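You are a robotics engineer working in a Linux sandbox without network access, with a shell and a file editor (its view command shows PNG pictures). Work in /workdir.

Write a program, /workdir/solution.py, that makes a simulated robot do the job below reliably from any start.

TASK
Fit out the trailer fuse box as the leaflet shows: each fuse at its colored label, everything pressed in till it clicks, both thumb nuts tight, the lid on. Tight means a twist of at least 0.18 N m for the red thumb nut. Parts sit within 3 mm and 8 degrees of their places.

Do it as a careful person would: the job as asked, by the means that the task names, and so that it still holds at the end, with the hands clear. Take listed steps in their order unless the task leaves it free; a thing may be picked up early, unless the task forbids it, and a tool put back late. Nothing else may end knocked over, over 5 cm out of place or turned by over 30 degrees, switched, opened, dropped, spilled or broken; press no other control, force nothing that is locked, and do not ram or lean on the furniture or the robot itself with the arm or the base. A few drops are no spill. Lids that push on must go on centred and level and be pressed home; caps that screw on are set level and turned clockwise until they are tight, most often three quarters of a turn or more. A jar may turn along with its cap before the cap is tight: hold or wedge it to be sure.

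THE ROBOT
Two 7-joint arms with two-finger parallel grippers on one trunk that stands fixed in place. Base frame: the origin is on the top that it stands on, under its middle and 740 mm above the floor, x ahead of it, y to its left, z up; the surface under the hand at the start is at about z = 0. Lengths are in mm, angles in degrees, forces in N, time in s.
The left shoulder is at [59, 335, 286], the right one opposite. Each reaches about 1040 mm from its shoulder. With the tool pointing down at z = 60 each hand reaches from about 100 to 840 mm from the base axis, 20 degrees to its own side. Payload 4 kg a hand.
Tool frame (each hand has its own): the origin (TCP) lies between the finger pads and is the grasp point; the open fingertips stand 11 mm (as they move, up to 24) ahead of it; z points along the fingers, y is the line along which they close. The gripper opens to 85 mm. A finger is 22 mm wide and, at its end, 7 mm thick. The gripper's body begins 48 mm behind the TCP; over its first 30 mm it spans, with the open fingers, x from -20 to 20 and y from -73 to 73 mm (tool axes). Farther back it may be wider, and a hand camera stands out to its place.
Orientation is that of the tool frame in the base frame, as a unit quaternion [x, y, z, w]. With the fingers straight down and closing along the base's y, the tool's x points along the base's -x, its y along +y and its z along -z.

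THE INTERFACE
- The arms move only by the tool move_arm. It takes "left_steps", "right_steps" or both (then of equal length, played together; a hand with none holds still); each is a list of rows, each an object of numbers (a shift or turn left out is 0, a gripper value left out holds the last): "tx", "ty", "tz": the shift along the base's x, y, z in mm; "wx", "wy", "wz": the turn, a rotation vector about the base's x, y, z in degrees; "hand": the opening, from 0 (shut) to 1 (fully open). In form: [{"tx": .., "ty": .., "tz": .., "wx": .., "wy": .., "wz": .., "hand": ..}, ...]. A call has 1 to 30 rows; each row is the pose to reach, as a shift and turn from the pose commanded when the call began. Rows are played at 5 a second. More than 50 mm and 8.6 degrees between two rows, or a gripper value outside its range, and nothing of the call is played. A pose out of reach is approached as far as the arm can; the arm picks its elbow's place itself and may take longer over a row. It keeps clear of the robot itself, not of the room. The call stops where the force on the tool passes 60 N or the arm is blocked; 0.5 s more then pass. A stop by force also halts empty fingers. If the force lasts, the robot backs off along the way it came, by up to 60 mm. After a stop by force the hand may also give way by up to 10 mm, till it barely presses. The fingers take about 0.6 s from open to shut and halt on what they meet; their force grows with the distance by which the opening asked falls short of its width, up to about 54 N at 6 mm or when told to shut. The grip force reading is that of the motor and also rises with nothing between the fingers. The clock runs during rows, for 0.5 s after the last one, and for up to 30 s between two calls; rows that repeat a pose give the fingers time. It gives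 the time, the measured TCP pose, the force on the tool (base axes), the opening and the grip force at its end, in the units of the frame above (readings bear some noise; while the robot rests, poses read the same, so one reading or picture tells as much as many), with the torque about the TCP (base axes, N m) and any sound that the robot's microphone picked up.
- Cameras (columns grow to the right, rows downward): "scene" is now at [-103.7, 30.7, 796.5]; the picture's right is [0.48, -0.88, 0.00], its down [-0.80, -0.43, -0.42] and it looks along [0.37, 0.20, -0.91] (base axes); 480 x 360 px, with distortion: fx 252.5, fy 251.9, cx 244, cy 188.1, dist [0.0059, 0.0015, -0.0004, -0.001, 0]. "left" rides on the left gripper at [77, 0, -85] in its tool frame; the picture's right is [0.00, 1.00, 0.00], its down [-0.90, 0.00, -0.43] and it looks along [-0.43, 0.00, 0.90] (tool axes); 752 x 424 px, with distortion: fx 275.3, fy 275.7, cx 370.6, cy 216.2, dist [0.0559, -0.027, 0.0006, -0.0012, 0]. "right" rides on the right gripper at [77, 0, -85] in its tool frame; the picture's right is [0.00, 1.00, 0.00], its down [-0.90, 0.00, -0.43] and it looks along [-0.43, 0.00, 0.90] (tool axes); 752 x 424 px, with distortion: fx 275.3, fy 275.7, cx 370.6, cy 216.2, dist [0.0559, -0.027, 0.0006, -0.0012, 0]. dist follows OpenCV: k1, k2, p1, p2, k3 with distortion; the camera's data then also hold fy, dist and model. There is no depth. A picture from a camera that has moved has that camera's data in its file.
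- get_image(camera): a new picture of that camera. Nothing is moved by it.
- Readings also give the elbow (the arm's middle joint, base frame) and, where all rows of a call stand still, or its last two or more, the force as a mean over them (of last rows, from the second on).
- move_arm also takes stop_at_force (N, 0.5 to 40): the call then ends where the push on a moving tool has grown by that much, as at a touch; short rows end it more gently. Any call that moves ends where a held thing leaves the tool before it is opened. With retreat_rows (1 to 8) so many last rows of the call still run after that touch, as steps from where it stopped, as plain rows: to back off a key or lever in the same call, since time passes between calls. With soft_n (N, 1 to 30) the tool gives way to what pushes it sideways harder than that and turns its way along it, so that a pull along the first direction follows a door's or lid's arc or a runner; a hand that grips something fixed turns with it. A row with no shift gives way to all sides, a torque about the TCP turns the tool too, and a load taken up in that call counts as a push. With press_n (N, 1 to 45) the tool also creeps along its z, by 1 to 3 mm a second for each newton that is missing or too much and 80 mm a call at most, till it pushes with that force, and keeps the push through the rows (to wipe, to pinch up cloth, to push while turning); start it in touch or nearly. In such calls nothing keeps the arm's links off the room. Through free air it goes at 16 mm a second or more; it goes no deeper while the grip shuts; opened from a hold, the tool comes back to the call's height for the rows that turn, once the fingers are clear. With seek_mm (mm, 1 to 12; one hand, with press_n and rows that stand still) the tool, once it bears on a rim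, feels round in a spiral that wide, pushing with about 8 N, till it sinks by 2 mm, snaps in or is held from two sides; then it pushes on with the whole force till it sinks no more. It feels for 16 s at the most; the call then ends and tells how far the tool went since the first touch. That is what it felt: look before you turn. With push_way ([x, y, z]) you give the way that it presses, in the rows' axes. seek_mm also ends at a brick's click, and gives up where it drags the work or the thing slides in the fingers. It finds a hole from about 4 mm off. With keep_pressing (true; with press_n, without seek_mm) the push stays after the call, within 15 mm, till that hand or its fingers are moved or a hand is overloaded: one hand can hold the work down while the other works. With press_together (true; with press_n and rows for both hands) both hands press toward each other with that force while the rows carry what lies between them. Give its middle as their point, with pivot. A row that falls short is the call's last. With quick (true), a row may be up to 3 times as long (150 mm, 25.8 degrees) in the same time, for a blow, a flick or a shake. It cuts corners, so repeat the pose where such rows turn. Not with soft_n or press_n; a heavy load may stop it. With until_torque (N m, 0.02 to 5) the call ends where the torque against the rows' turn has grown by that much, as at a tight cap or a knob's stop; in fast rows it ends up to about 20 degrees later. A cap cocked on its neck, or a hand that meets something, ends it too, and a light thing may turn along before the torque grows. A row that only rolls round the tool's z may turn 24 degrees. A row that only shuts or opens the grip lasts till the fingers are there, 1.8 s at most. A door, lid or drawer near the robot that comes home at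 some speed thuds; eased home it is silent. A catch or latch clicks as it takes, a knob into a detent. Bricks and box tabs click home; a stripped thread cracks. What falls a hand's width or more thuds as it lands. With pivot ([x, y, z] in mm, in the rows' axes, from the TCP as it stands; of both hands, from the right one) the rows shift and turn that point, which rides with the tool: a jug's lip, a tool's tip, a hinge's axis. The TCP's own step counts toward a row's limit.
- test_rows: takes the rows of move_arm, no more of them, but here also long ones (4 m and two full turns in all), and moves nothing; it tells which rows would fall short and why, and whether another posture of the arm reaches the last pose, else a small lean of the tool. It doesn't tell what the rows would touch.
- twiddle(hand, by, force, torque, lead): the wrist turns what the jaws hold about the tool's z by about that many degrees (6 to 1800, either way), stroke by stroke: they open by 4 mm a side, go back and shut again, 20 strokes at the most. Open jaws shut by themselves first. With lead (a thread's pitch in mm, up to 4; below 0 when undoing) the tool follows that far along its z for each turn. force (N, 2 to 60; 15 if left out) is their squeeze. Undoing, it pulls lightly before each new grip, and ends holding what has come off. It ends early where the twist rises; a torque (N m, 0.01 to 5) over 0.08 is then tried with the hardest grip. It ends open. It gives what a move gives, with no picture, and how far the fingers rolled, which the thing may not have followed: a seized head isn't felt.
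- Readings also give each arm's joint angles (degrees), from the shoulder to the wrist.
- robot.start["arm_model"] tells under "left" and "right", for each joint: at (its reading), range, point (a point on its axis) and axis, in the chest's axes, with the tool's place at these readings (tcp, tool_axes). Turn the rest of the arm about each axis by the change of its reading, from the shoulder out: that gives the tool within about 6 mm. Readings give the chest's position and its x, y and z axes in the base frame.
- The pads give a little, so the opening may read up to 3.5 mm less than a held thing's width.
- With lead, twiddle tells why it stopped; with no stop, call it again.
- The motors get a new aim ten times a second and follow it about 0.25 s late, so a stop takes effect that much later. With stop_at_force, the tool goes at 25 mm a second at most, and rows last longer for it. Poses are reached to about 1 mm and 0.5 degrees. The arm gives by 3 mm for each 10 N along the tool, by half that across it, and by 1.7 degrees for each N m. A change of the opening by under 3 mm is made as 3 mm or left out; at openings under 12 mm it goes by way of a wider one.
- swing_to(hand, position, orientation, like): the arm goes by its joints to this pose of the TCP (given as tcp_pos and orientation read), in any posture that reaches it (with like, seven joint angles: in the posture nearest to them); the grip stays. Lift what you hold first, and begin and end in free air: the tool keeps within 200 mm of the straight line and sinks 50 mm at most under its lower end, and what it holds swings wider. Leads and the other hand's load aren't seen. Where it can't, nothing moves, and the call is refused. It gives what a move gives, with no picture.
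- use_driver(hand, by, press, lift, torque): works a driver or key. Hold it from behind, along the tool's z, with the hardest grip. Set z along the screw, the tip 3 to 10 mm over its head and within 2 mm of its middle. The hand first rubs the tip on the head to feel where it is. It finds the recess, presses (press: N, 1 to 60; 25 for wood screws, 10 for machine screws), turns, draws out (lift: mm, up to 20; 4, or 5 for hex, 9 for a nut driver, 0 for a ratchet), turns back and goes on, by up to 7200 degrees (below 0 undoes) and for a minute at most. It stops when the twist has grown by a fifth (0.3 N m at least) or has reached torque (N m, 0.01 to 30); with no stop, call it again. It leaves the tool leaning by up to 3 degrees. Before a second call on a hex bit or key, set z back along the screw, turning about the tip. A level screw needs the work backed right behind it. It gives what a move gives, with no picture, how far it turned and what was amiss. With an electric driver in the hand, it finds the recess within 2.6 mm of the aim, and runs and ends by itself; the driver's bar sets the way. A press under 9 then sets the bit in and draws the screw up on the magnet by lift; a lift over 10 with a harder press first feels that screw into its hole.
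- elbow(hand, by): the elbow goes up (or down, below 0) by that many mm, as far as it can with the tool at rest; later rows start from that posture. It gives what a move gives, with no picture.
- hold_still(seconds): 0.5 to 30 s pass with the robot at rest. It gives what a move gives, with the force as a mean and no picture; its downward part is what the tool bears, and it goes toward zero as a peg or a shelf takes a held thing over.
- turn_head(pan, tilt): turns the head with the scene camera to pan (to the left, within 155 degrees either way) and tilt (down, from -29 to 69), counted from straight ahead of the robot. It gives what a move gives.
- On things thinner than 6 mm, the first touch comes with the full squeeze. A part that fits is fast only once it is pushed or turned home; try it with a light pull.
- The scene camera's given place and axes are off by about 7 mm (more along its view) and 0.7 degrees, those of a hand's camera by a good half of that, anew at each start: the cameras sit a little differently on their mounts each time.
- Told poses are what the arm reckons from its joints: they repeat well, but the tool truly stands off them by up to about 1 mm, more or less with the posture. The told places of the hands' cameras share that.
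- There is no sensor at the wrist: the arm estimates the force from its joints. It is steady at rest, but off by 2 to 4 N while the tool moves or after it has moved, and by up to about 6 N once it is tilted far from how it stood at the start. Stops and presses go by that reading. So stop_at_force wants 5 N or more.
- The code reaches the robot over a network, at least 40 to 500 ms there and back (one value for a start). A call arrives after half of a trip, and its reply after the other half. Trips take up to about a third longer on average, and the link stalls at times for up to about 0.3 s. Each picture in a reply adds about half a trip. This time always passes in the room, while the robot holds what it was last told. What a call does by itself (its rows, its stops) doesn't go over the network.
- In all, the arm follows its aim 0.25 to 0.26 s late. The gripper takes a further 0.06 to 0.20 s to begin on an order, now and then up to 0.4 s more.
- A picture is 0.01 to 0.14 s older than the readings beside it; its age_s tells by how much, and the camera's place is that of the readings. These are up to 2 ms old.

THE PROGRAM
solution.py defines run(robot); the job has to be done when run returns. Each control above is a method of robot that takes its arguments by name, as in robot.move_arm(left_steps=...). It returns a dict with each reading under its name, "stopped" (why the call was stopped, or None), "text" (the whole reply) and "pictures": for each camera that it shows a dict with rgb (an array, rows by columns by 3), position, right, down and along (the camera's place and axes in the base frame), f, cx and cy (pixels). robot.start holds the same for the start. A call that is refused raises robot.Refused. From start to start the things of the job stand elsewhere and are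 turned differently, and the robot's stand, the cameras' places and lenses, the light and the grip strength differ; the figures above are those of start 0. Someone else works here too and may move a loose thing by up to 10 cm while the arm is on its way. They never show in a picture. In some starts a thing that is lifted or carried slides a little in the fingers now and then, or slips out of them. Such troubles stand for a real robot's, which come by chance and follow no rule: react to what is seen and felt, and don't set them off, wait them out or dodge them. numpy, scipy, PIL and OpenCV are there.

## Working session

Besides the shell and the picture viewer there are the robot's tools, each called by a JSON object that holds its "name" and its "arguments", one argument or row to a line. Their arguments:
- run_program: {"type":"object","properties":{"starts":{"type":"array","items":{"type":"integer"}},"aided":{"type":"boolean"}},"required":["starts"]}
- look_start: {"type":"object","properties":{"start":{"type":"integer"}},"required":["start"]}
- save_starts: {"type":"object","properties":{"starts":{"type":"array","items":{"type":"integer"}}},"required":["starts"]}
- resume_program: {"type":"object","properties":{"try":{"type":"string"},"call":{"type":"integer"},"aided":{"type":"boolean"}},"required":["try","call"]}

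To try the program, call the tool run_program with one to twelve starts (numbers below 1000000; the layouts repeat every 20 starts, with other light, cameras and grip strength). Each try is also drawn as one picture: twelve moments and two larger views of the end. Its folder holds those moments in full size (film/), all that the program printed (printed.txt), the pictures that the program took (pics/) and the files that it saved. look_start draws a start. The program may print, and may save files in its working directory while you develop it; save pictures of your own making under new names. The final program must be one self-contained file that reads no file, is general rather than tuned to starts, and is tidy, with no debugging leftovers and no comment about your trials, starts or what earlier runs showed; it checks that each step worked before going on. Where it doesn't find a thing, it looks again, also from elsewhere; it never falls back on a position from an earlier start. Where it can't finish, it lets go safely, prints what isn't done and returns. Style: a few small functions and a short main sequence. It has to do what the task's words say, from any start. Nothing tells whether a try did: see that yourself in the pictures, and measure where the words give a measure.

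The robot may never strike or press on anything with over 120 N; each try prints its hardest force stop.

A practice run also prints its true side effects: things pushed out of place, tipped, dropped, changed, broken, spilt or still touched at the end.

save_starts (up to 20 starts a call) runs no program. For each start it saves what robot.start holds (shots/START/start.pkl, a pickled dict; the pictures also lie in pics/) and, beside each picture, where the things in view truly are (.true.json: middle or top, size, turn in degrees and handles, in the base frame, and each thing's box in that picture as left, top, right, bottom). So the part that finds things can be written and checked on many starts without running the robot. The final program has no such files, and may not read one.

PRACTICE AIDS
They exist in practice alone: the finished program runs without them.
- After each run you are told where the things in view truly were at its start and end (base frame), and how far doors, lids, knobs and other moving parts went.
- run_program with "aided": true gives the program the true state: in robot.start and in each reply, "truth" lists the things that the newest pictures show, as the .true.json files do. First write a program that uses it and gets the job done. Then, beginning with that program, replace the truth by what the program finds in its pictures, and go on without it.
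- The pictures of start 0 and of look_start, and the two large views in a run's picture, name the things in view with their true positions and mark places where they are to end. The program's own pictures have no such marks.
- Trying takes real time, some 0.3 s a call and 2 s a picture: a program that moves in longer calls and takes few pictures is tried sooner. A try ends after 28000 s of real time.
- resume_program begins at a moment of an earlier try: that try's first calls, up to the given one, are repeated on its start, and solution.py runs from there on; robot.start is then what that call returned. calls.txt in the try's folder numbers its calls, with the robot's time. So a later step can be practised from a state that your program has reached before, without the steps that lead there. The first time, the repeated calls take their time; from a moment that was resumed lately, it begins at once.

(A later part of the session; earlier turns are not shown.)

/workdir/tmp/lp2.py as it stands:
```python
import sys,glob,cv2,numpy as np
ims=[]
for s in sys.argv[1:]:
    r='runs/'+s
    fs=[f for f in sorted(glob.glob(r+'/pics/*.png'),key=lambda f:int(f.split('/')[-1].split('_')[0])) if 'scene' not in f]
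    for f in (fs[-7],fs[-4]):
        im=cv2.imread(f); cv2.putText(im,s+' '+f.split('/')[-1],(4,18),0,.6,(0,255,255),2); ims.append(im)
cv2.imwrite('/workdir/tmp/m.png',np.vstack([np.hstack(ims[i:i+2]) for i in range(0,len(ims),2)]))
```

View /workdir/tmp/m_ends.png

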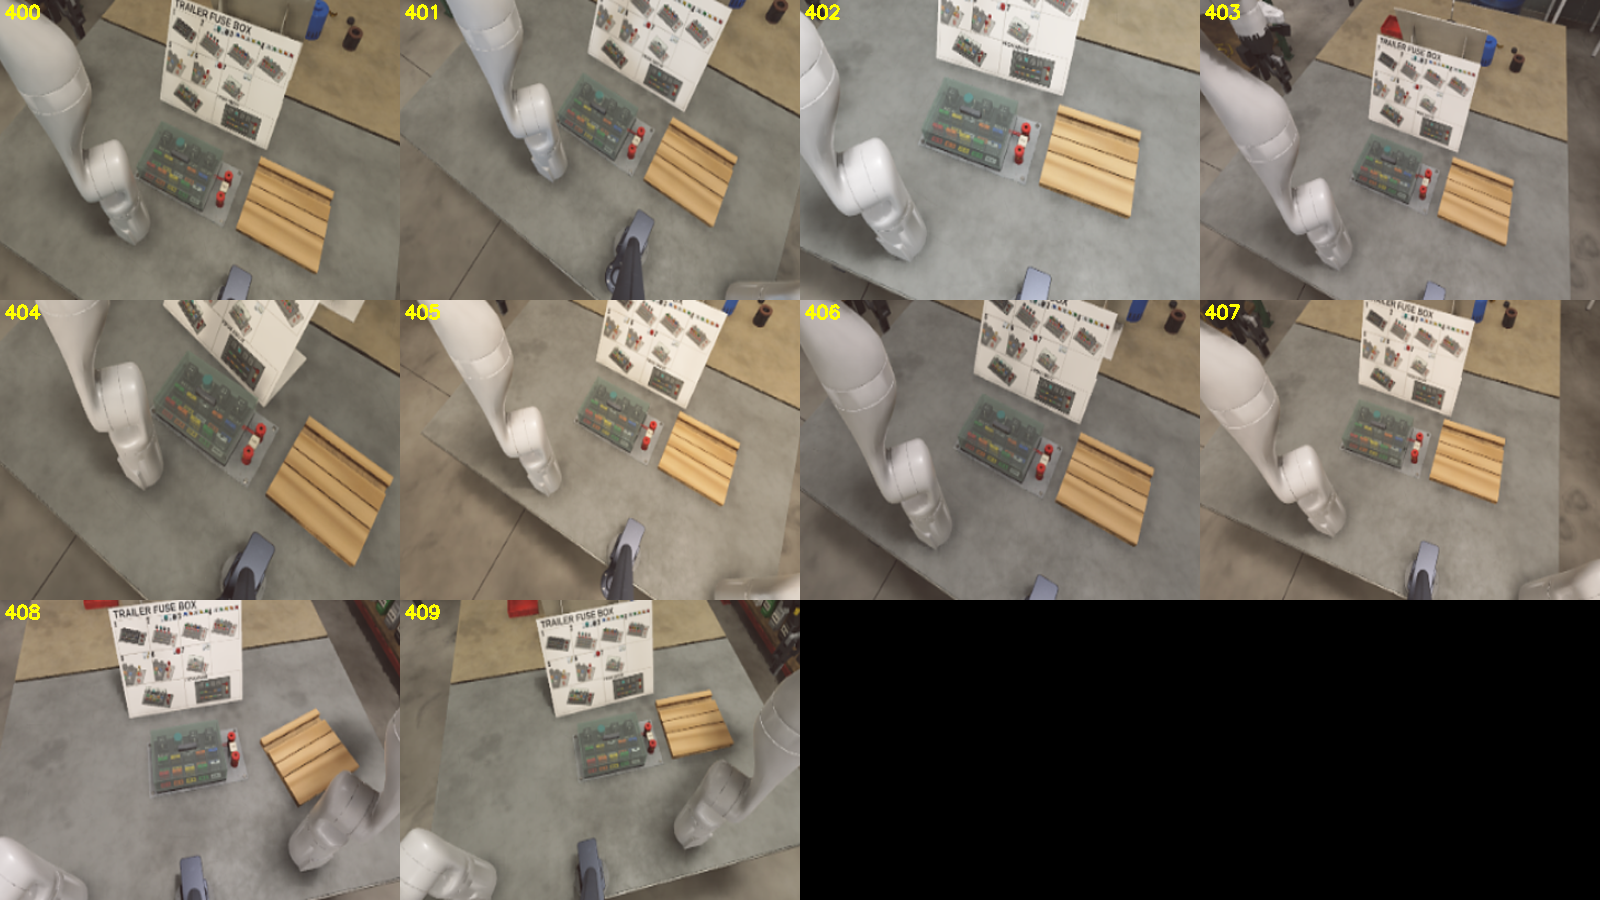

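View /workdir/tmp/m2.png

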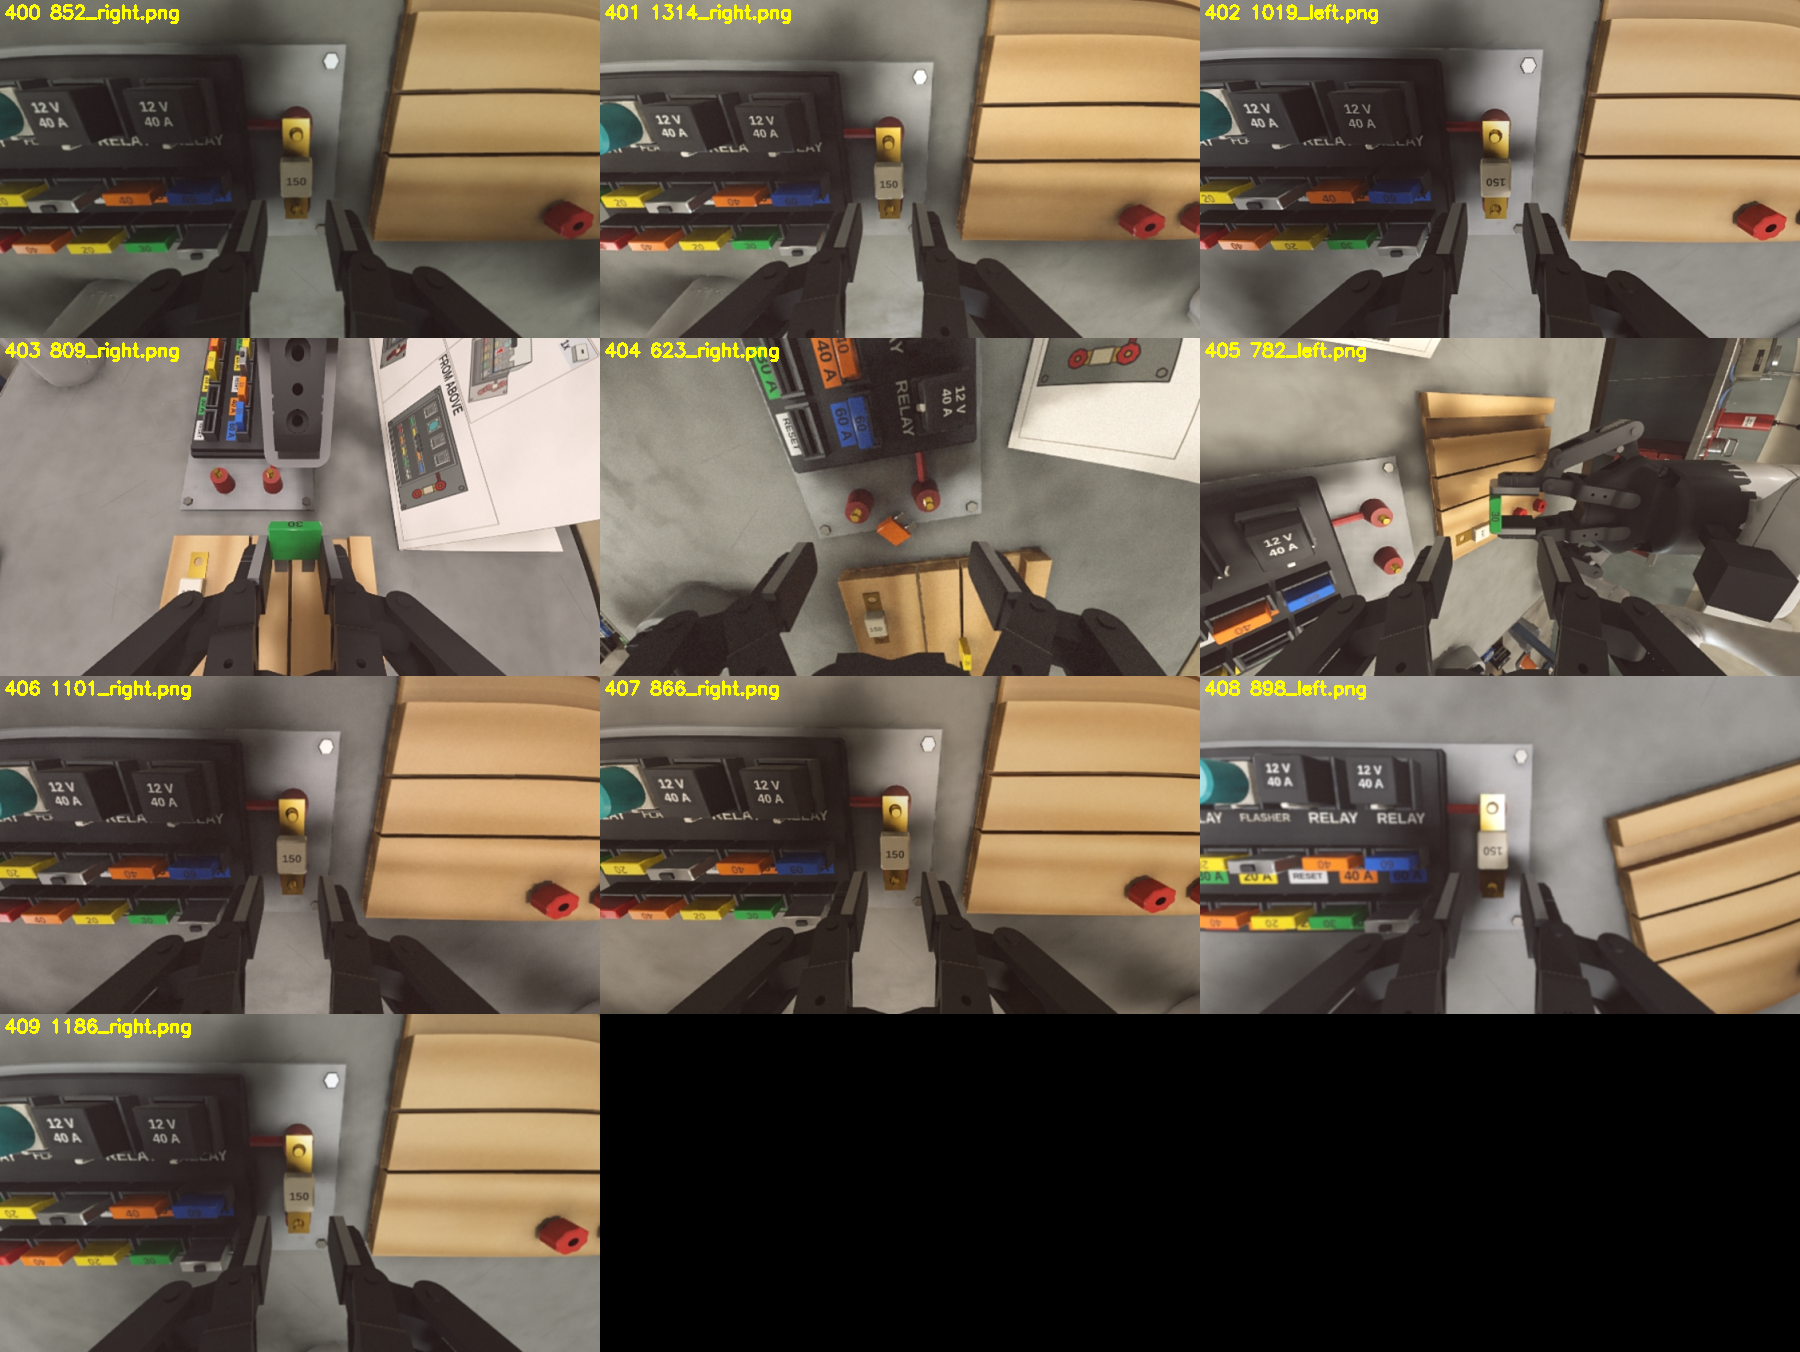

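```bash
cd /workdir; python tmp/lp2.py 066_start403 066_start404 066_start405; grep -n -i "twiddle" runs/066_start400/calls.txt | cut -c1-260 | tail -12; grep -n "def tighten" -A32 solution.py; grep -n "twiddle" solution.py
```

```text
925:925 1805.0 s twiddle
929:929 1820.1 s twiddle
933:933 1835.7 s twiddle
937:937 1850.8 s twiddle
941:941 1866.2 s twiddle
945:945 1881.6 s twiddle
949:949 1897.0 s twiddle
953:953 1912.4 s twiddle
957:957 1927.8 s twiddle
961:961 1943.2 s twiddle
965:965 1964.1 s twiddle
969:969 1980.2 s twiddle
1487:def tighten(arm, seat):
1488-    """Twiddles a nut down, in strokes that keep the wrist off its limits; returns whether its twist has stopped the wrist twice in a row."""
1489-    stance, tight = seat @ fitting_grips("nut")[0].pose, 0
1490-    stance = stance @ turn(z=-(posture(arm.side, stance) * JOINT_SIGNS[arm.side])[6])
1491-    for stroke in [60] + [170] * 24:
1492-        stopped = str(arm.note(arm.robot.twiddle(hand=arm.side, by=stroke, torque=NUT_TORQUE, lead=.25)))
1493-        tight = tight + 1 if "twist" in stopped else 0
1494-        arm.relax()
1495-        if tight == 2 or "nothing" in stopped:
1496-            break
1497-        arm.move(opening=48, rest=2)
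1498-        arm.move(stance, stance @ turn(z=-85), rest=1)
1499-    return tight == 2
1500-
1501-
1502-def screw_on(bench, stud):
1503-    """Sets a nut on a stud and tightens it. If an earlier try has lost or left one there, the fingers first feel for that."""
1504-    if left_behind(bench):
1505-        arm, grip, _ = reach_for(bench, bench.begun, fitting_grips("nut"))
1506-        seat, bench.begun = bench.begun.pose, None
1507-        arm.move(seat @ grip.pose, stop_at_force=12, rest=1)
1508-    else:
1509-        arm, seat = bring(bench, "nut", [flat(*stud, yaw, 39.3) for yaw in range(0, 360, 45)])
1510-        insert(arm, seat, LIGHT_PUSH)
1511-        if height_over(arm, seat) > 1.2:
1512-            arm.move(rest=2, press_n=LIGHT_PUSH, seek_mm=4)
1513-            arm.relax()
1514-    if not tighten(arm, seat):
1515-        raise Trouble("it didn't get tight")
1516-    leave(bench, arm, Part("nut", shift(z=-7.3) @ seat, measured=True, fitted=True))
1517-
1518-
1519-def steps():
1492:        stopped = str(arm.note(arm.robot.twiddle(hand=arm.side, by=stroke, torque=NUT_TORQUE, lead=.25)))
```

View /workdir/tmp/m.png

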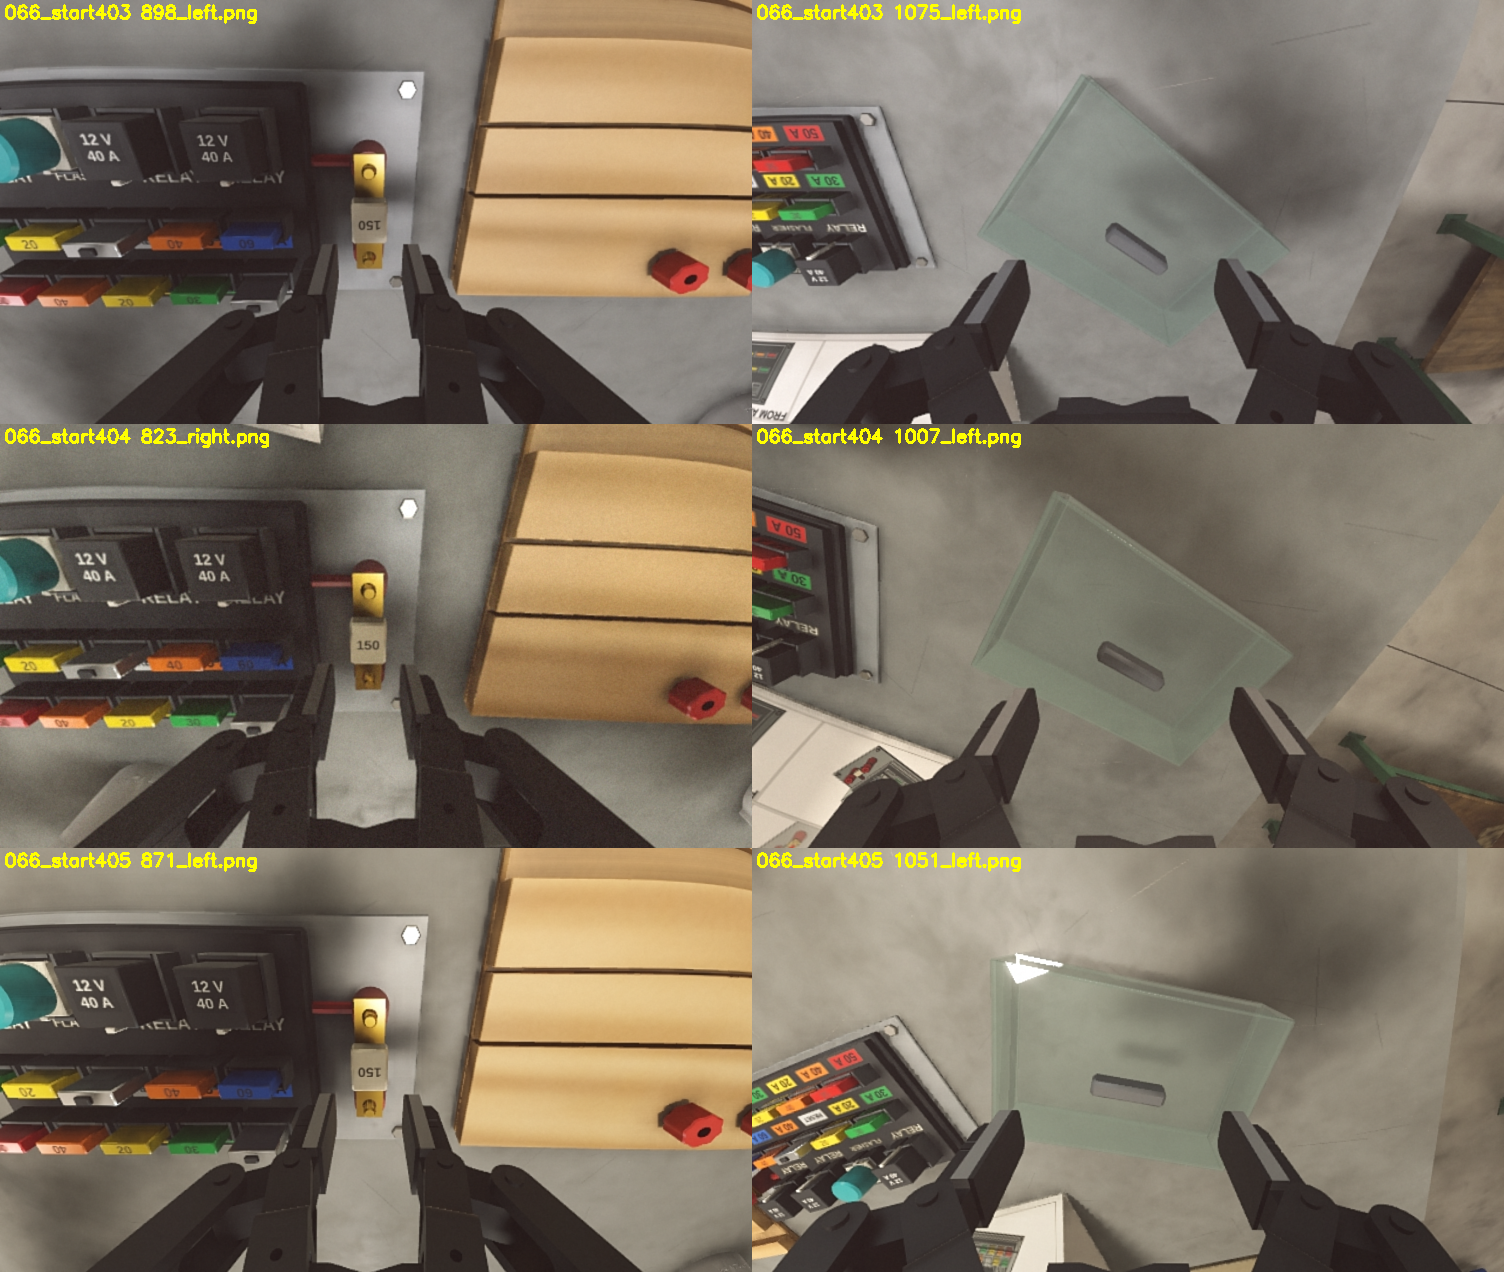

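```bash
cd /workdir; grep -n "NUT_TORQUE" solution.py | head -2; ls runs/061_start*/ | head -12; grep -r -h -i "twist" runs/061_start*/ --include=*.txt --include=*.log | cut -c1-260 | head -30; cmp solution.py old/solution_065.py && echo same; grep -n -E "open\(|imwrite|imread|truth|pickle|np\.load|np\.save" solution.py
```

```text
1362:NUT_TORQUE = .5
1492:        stopped = str(arm.note(arm.robot.twiddle(hand=arm.side, by=stroke, torque=NUT_TORQUE, lead=.25)))
runs/061_start320/:
a_0059_take_stock.pk
a_0067_measure.pk
a_0067_plan_pick.pk
a_0067_take_stock.pk
a_0081_check_hold.pk
a_0127_measure.pk
a_0127_plan_pick.pk
a_0127_take_stock.pk
a_0141_check_hold.pk
a_0151_check_roll.pk
a_0174_plan_pick.pk
   #957 1904s twidd r n0  -> [281.2 120.2  67.5] F [ 1.  -0.8 -0.2] M [0.13, 0.36, -0.04] w 40.0 STOP the twist at the wrist rose to the torque asked for  ['fingers rolled: 68.0', 'strokes: 3', 'stopped: the twist at the wrist rose to the torque asked for']
   #961 1920s twidd r n0  -> [280.7 120.2  67.3] F [0.7 1.6 1.7] M [-0.16, 0.27, 0.08] w 38.0 STOP the twist at the wrist rose to the torque asked for  ['fingers rolled: 1.0', 'strokes: 2', 'stopped: the twist at the wrist rose to the torque asked for']
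   #1046 2185s twidd l n0  -> [218.9 120.2  67.3] F [-1.6 -0.8 -0.2] M [0.23, -0.28, 0.08] w 40.0 STOP the twist at the wrist rose to the torque asked for  ['fingers rolled: 68.0', 'strokes: 3', 'stopped: the twist at the wrist rose to the torque asked for']
   #1050 2201s twidd l n0  -> [219.3 120.   67.4] F [-1.2 -0.6 -0.8] M [0.21, -0.23, 0.11] w 38.0 STOP the twist at the wrist rose to the torque asked for  ['fingers rolled: 1.0', 'strokes: 2', 'stopped: the twist at the wrist rose to the torque asked for']
   #921 1727s twidd r n0  -> [280.6 120.5  67. ] F [ 0.7 -1.   1. ] M [0.18, 0.07, 0.04] w 39.6 STOP the twist at the wrist rose to the torque asked for  ['fingers rolled: 90.0', 'strokes: 4', 'stopped: the twist at the wrist rose to the torque asked for']
   #925 1744s twidd r n0  -> [279.9 120.7  67.5] F [ 0.5 -0.2  0.6] M [0.02, 0.04, 0.03] w 39.6 STOP the twist at the wrist rose to the torque asked for  ['fingers rolled: 16.0', 'strokes: 2', 'stopped: the twist at the wrist rose to the torque asked for']
   #1010 2009s twidd l n0  -> [218.6 120.5  67.4] F [1.1 1.4 0.7] M [-0.15, 0.23, 0.08] w 39.6 STOP the twist at the wrist rose to the torque asked for  ['fingers rolled: 90.0', 'strokes: 3', 'stopped: the twist at the wrist rose to the torque asked for']
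   #1014 2026s twidd l n0  -> [219.6 120.3  67.9] F [ 1.2  1.1 -0.4] M [-0.18, 0.33, 0.14] w 38.8 STOP the twist at the wrist rose to the torque asked for  ['fingers rolled: 1.0', 'strokes: 2', 'stopped: the twist at the wrist rose to the torque asked for']
   #911 1882s twidd l n0  -> [381.6 119.8  67.8] F [ 1.  -0.8  0.5] M [0.13, 0.26, 0.11] w 40.0 STOP the twist at the wrist rose to the torque asked for  ['fingers rolled: 69.0', 'strokes: 3', 'stopped: the twist at the wrist rose to the torque asked for']
   #915 1898s twidd l n0  -> [381.2 119.8  67.5] F [ 0.  -1.3  0.9] M [0.43, 0.07, 0.05] w 38.1 STOP the twist at the wrist rose to the torque asked for  ['fingers rolled: 1.0', 'strokes: 2', 'stopped: the twist at the wrist rose to the torque asked for']
   #1025 2228s twidd l n0  -> [318.8 120.1  67.7] F [ 0.5 -2.4 -0.5] M [0.5, 0.2, 0.19] w 40.3 STOP the twist at the wrist rose to the torque asked for  ['fingers rolled: 60.0', 'strokes: 3', 'stopped: the twist at the wrist rose to the torque asked for']
   #1029 2246s twidd l n0  -> [318.5 119.5  67.8] F [ 1.2 -1.5 -0.3] M [0.31, 0.12, 0.24] w 40.0 STOP the twist at the wrist rose to the torque asked for  ['fingers rolled: 17.0', 'strokes: 2', 'stopped: the twist at the wrist rose to the torque asked for']
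   #812 1424s twidd l n0  -> [281.2 119.8  67.6] F [ 1.4 -0.1  1.1] M [0.11, 0.21, -0.21] w 38.0 STOP the twist at the wrist rose to the torque asked for  ['fingers rolled: 69.0', 'strokes: 3', 'stopped: the twist at the wrist rose to the torque asked for']
   #816 1439s twidd l n0  -> [281.  119.7  68.1] F [0.6 0.1 0.8] M [0.19, 0.05, -0.17] w 38.0 STOP the twist at the wrist rose to the torque asked for  ['fingers rolled: 1.0', 'strokes: 2', 'stopped: the twist at the wrist rose to the torque asked for']
   #899 1693s twidd l n0  -> [219.3 119.6  68. ] F [-0.9  0.   0.8] M [0.06, -0.13, -0.16] w 40.0 STOP the twist at the wrist rose to the torque asked for  ['fingers rolled: 69.0', 'strokes: 3', 'stopped: the twist at the wrist rose to the torque asked for']
   #903 1709s twidd l n0  -> [219.  119.8  67.8] F [-0.2 -0.3  0.4] M [0.08, -0.17, -0.08] w 38.0 STOP the twist at the wrist rose to the torque asked for  ['fingers rolled: 0.0', 'strokes: 2', 'stopped: the twist at the wrist rose to the torque asked for']
   #1279 2431s twidd l n0  -> [381.2  70.8  67.4] F [-1.6  1.6 -0.4] M [-0.33, -0.16, 0.16] w 39.6 STOP the twist at the wrist rose to the torque asked for  ['fingers rolled: 111.0', 'strokes: 3', 'stopped: the twist at the wrist rose to the torque asked for']
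   #1283 2448s twidd l n0  -> [381.3  70.7  67.3] F [-2.8  1.5 -0.3] M [-0.09, -0.32, 0.21] w 38.7 STOP the twist at the wrist rose to the torque asked for  ['fingers rolled: 0.0', 'strokes: 2', 'stopped: the twist at the wrist rose to the torque asked for']
   #1366 2712s twidd l n0  -> [319.3  70.1  67.3] F [-2.4  1.9 -0.6] M [-0.24, -0.34, 0.17] w 38.7 STOP the twist at the wrist rose to the torque asked for  ['fingers rolled: 98.0', 'strokes: 3', 'stopped: the twist at the wrist rose to the torque asked for']
   #1370 2730s twidd l n0  -> [319.6  70.3  68.1] F [-1.2  0.5 -0.4] M [0.04, -0.03, 0.15] w 37.6 STOP the twist at the wrist rose to the torque asked for  ['fingers rolled: 0.0', 'strokes: 2', 'stopped: the twist at the wrist rose to the torque asked for']
   #918 1832s twidd r n0  -> [381.2 120.3  67.4] F [ 0.6 -0.4  0.5] M [0.1, 0.15, 0.02] w 39.9 STOP the twist at the wrist rose to the torque asked for  ['fingers rolled: 69.0', 'strokes: 3', 'stopped: the twist at the wrist rose to the torque asked for']
   #922 1848s twidd r n0  -> [381.3 119.9  67.2] F [-0.3  0.8 -0.4] M [-0.23, 0.11, 0.0] w 38.0 STOP the twist at the wrist rose to the torque asked for  ['fingers rolled: 1.0', 'strokes: 2', 'stopped: the twist at the wrist rose to the torque asked for']
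   #1007 2117s twidd r n0  -> [318.9 120.3  67.4] F [ 0.3 -2.1  0.9] M [0.41, 0.09, -0.03] w 38.8 STOP the twist at the wrist rose to the torque asked for  ['fingers rolled: 69.0', 'strokes: 3', 'stopped: the twist at the wrist rose to the torque asked for']
   #1011 2133s twidd r n0  -> [319.2 120.   68.2] F [ 0.  -1.7  0.2] M [0.17, 0.33, 0.03] w 39.1 STOP the twist at the wrist rose to the torque asked for  ['fingers rolled: 0.0', 'strokes: 2', 'stopped: the twist at the wrist rose to the torque asked for']
   #907 1805s twidd r n0  -> [ 382.3 -280.3   67.6] F [ 2.9 -0.6 -1.1] M [0.23, 0.46, 0.18] w 38.7 STOP the twist at the wrist rose to the torque asked for  ['fingers rolled: 69.0', 'strokes: 3', 'stopped: the twist at the wrist rose to the torque asked for']
   #911 1820s twidd r n0  -> [ 382.  -280.3   68. ] F [ 1.7  0.  -1.8] M [0.16, 0.2, 0.15] w 38.7 STOP the twist at the wrist rose to the torque asked for  ['fingers rolled: 1.0', 'strokes: 2', 'stopped: the twist at the wrist rose to the torque asked for']
   #993 2079s twidd r n0  -> [ 319.5 -280.6   67.3] F [1.3 1.2 0.3] M [-0.19, 0.47, 0.04] w 40.0 STOP the twist at the wrist rose to the torque asked for  ['fingers rolled: 97.0', 'strokes: 3', 'stopped: the twist at the wrist rose to the torque asked for']
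   #997 2095s twidd r n0  -> [ 319.8 -280.1   67.8] F [-0.7  0.   0.8] M [0.07, 0.04, 0.17] w 37.8 STOP the twist at the wrist rose to the torque asked for  ['fingers rolled: 1.0', 'strokes: 2', 'stopped: the twist at the wrist rose to the torque asked for']
   #1196 2110s twidd l n0  -> [381.5 120.2  67.6] F [-0.1  0.1  1.1] M [-0.13, -0.08, 0.01] w 38.6 STOP the twist at the wrist rose to the torque asked for  ['fingers rolled: 69.0', 'strokes: 3', 'stopped: the twist at the wrist rose to the torque asked for']
   #1200 2126s twidd l n0  -> [381.  120.   67.5] F [-0.7  0.2  0.8] M [-0.19, -0.04, 0.03] w 37.8 STOP the twist at the wrist rose to the torque asked for  ['fingers rolled: 1.0', 'strokes: 2', 'stopped: the twist at the wrist rose to the torque asked for']
same
887:def is_open(bench, spot):
902:            if is_open(bench, spot) and best_views(views, spot) and all(norm((spot - blank)[:2]) > 20 for blank in blanks)]
916:            if missing and score > least and is_open(bench, part.middle):
```

```bash
cd /workdir; cmp solution.py old/solution_065.py && cmp solution.py runs/066_start400/solution.py && echo "solution.py is the version that was tried"; grep -n -B14 "isn't where it should be" solution.py | cut -c1-170; for r in runs/065_start* runs/066_start*; do echo "$r: $(grep -v 'fitted out' $r/printed.txt | cut -c1-90 | tr '\n' '|')"; done
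```

```text
solution.py is the version that was tried
1132-
1133-def close_look(bench, arm):
1134-    """A picture in which the hands hide only what is really behind them."""
1135-    view = arm.look()
1136-    view.blockers = [each.hand(each is not arm) for each in bench.arms if norm(each.pose[:3, 3] - arm.pose[:3, 3]) < 250]
1137-    return view
1138-
1139-
1140-def confirm(bench, arm, part):
1141-    """Checks with one picture that a part is where it is thought to be; returns its exact pose."""
1142-    shape = BODIES.get(part.shape, part.shape) if part.pose[2, 2] > .95 else part.shape
1143-    score, pose = climb(shape, [close_look(bench, arm)], part.pose, (1, 1, 0, 0, 0, 1.5), (2, 1, 1, 1), 60)
1144-    if (score < STILL_THERE / (2 if part.kind == "lid" else 1)
1145-            or norm(apply(pose, shape.middle) - apply(part.pose, shape.middle)) > 4 + shape.top / 30):
1146:        raise Trouble("it isn't where it should be")
runs/065_start410: green at (-6, 80): it doesn't click|
runs/065_start411: 
runs/065_start412: relay at (47, 78): it doesn't click|relay at (47, 78): stopped (left hand): the held thing left the tool; the commanded pose i|
runs/065_start413: relay at (47, -78): it isn't where it should be|
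runs/065_start414: 
runs/065_start415: yellow at (-47, 0): it isn't where it should be|green at (-47, -40): it isn't where it should be|
runs/065_start416: flasher at (47, 26): it doesn't click|
runs/065_start417: orange at (-47, 40): it isn't where it should be|
runs/065_start418: 
runs/065_start419: flasher at (47, 26): no hand gets at it|thumb nut at (31, -150): stopped (left hand): the held thing left the tool; the commanded |
runs/066_start400: 
runs/066_start401: flasher at (47, 26): it doesn't click|relay at (47, -26): it isn't where it should be|
runs/066_start402: thumb nut at (31, -150): stopped in row 5 (left hand): the held thing left the tool; the c|
runs/066_start403: 
runs/066_start404: relay at (47, -78): it isn't where it should be|
runs/066_start405: 
runs/066_start406: relay at (47, -26): it doesn't click|
runs/066_start407: relay at (47, -78): it isn't where it should be|
runs/066_start408: 
runs/066_start409: flasher at (47, 26): it doesn't click|
```

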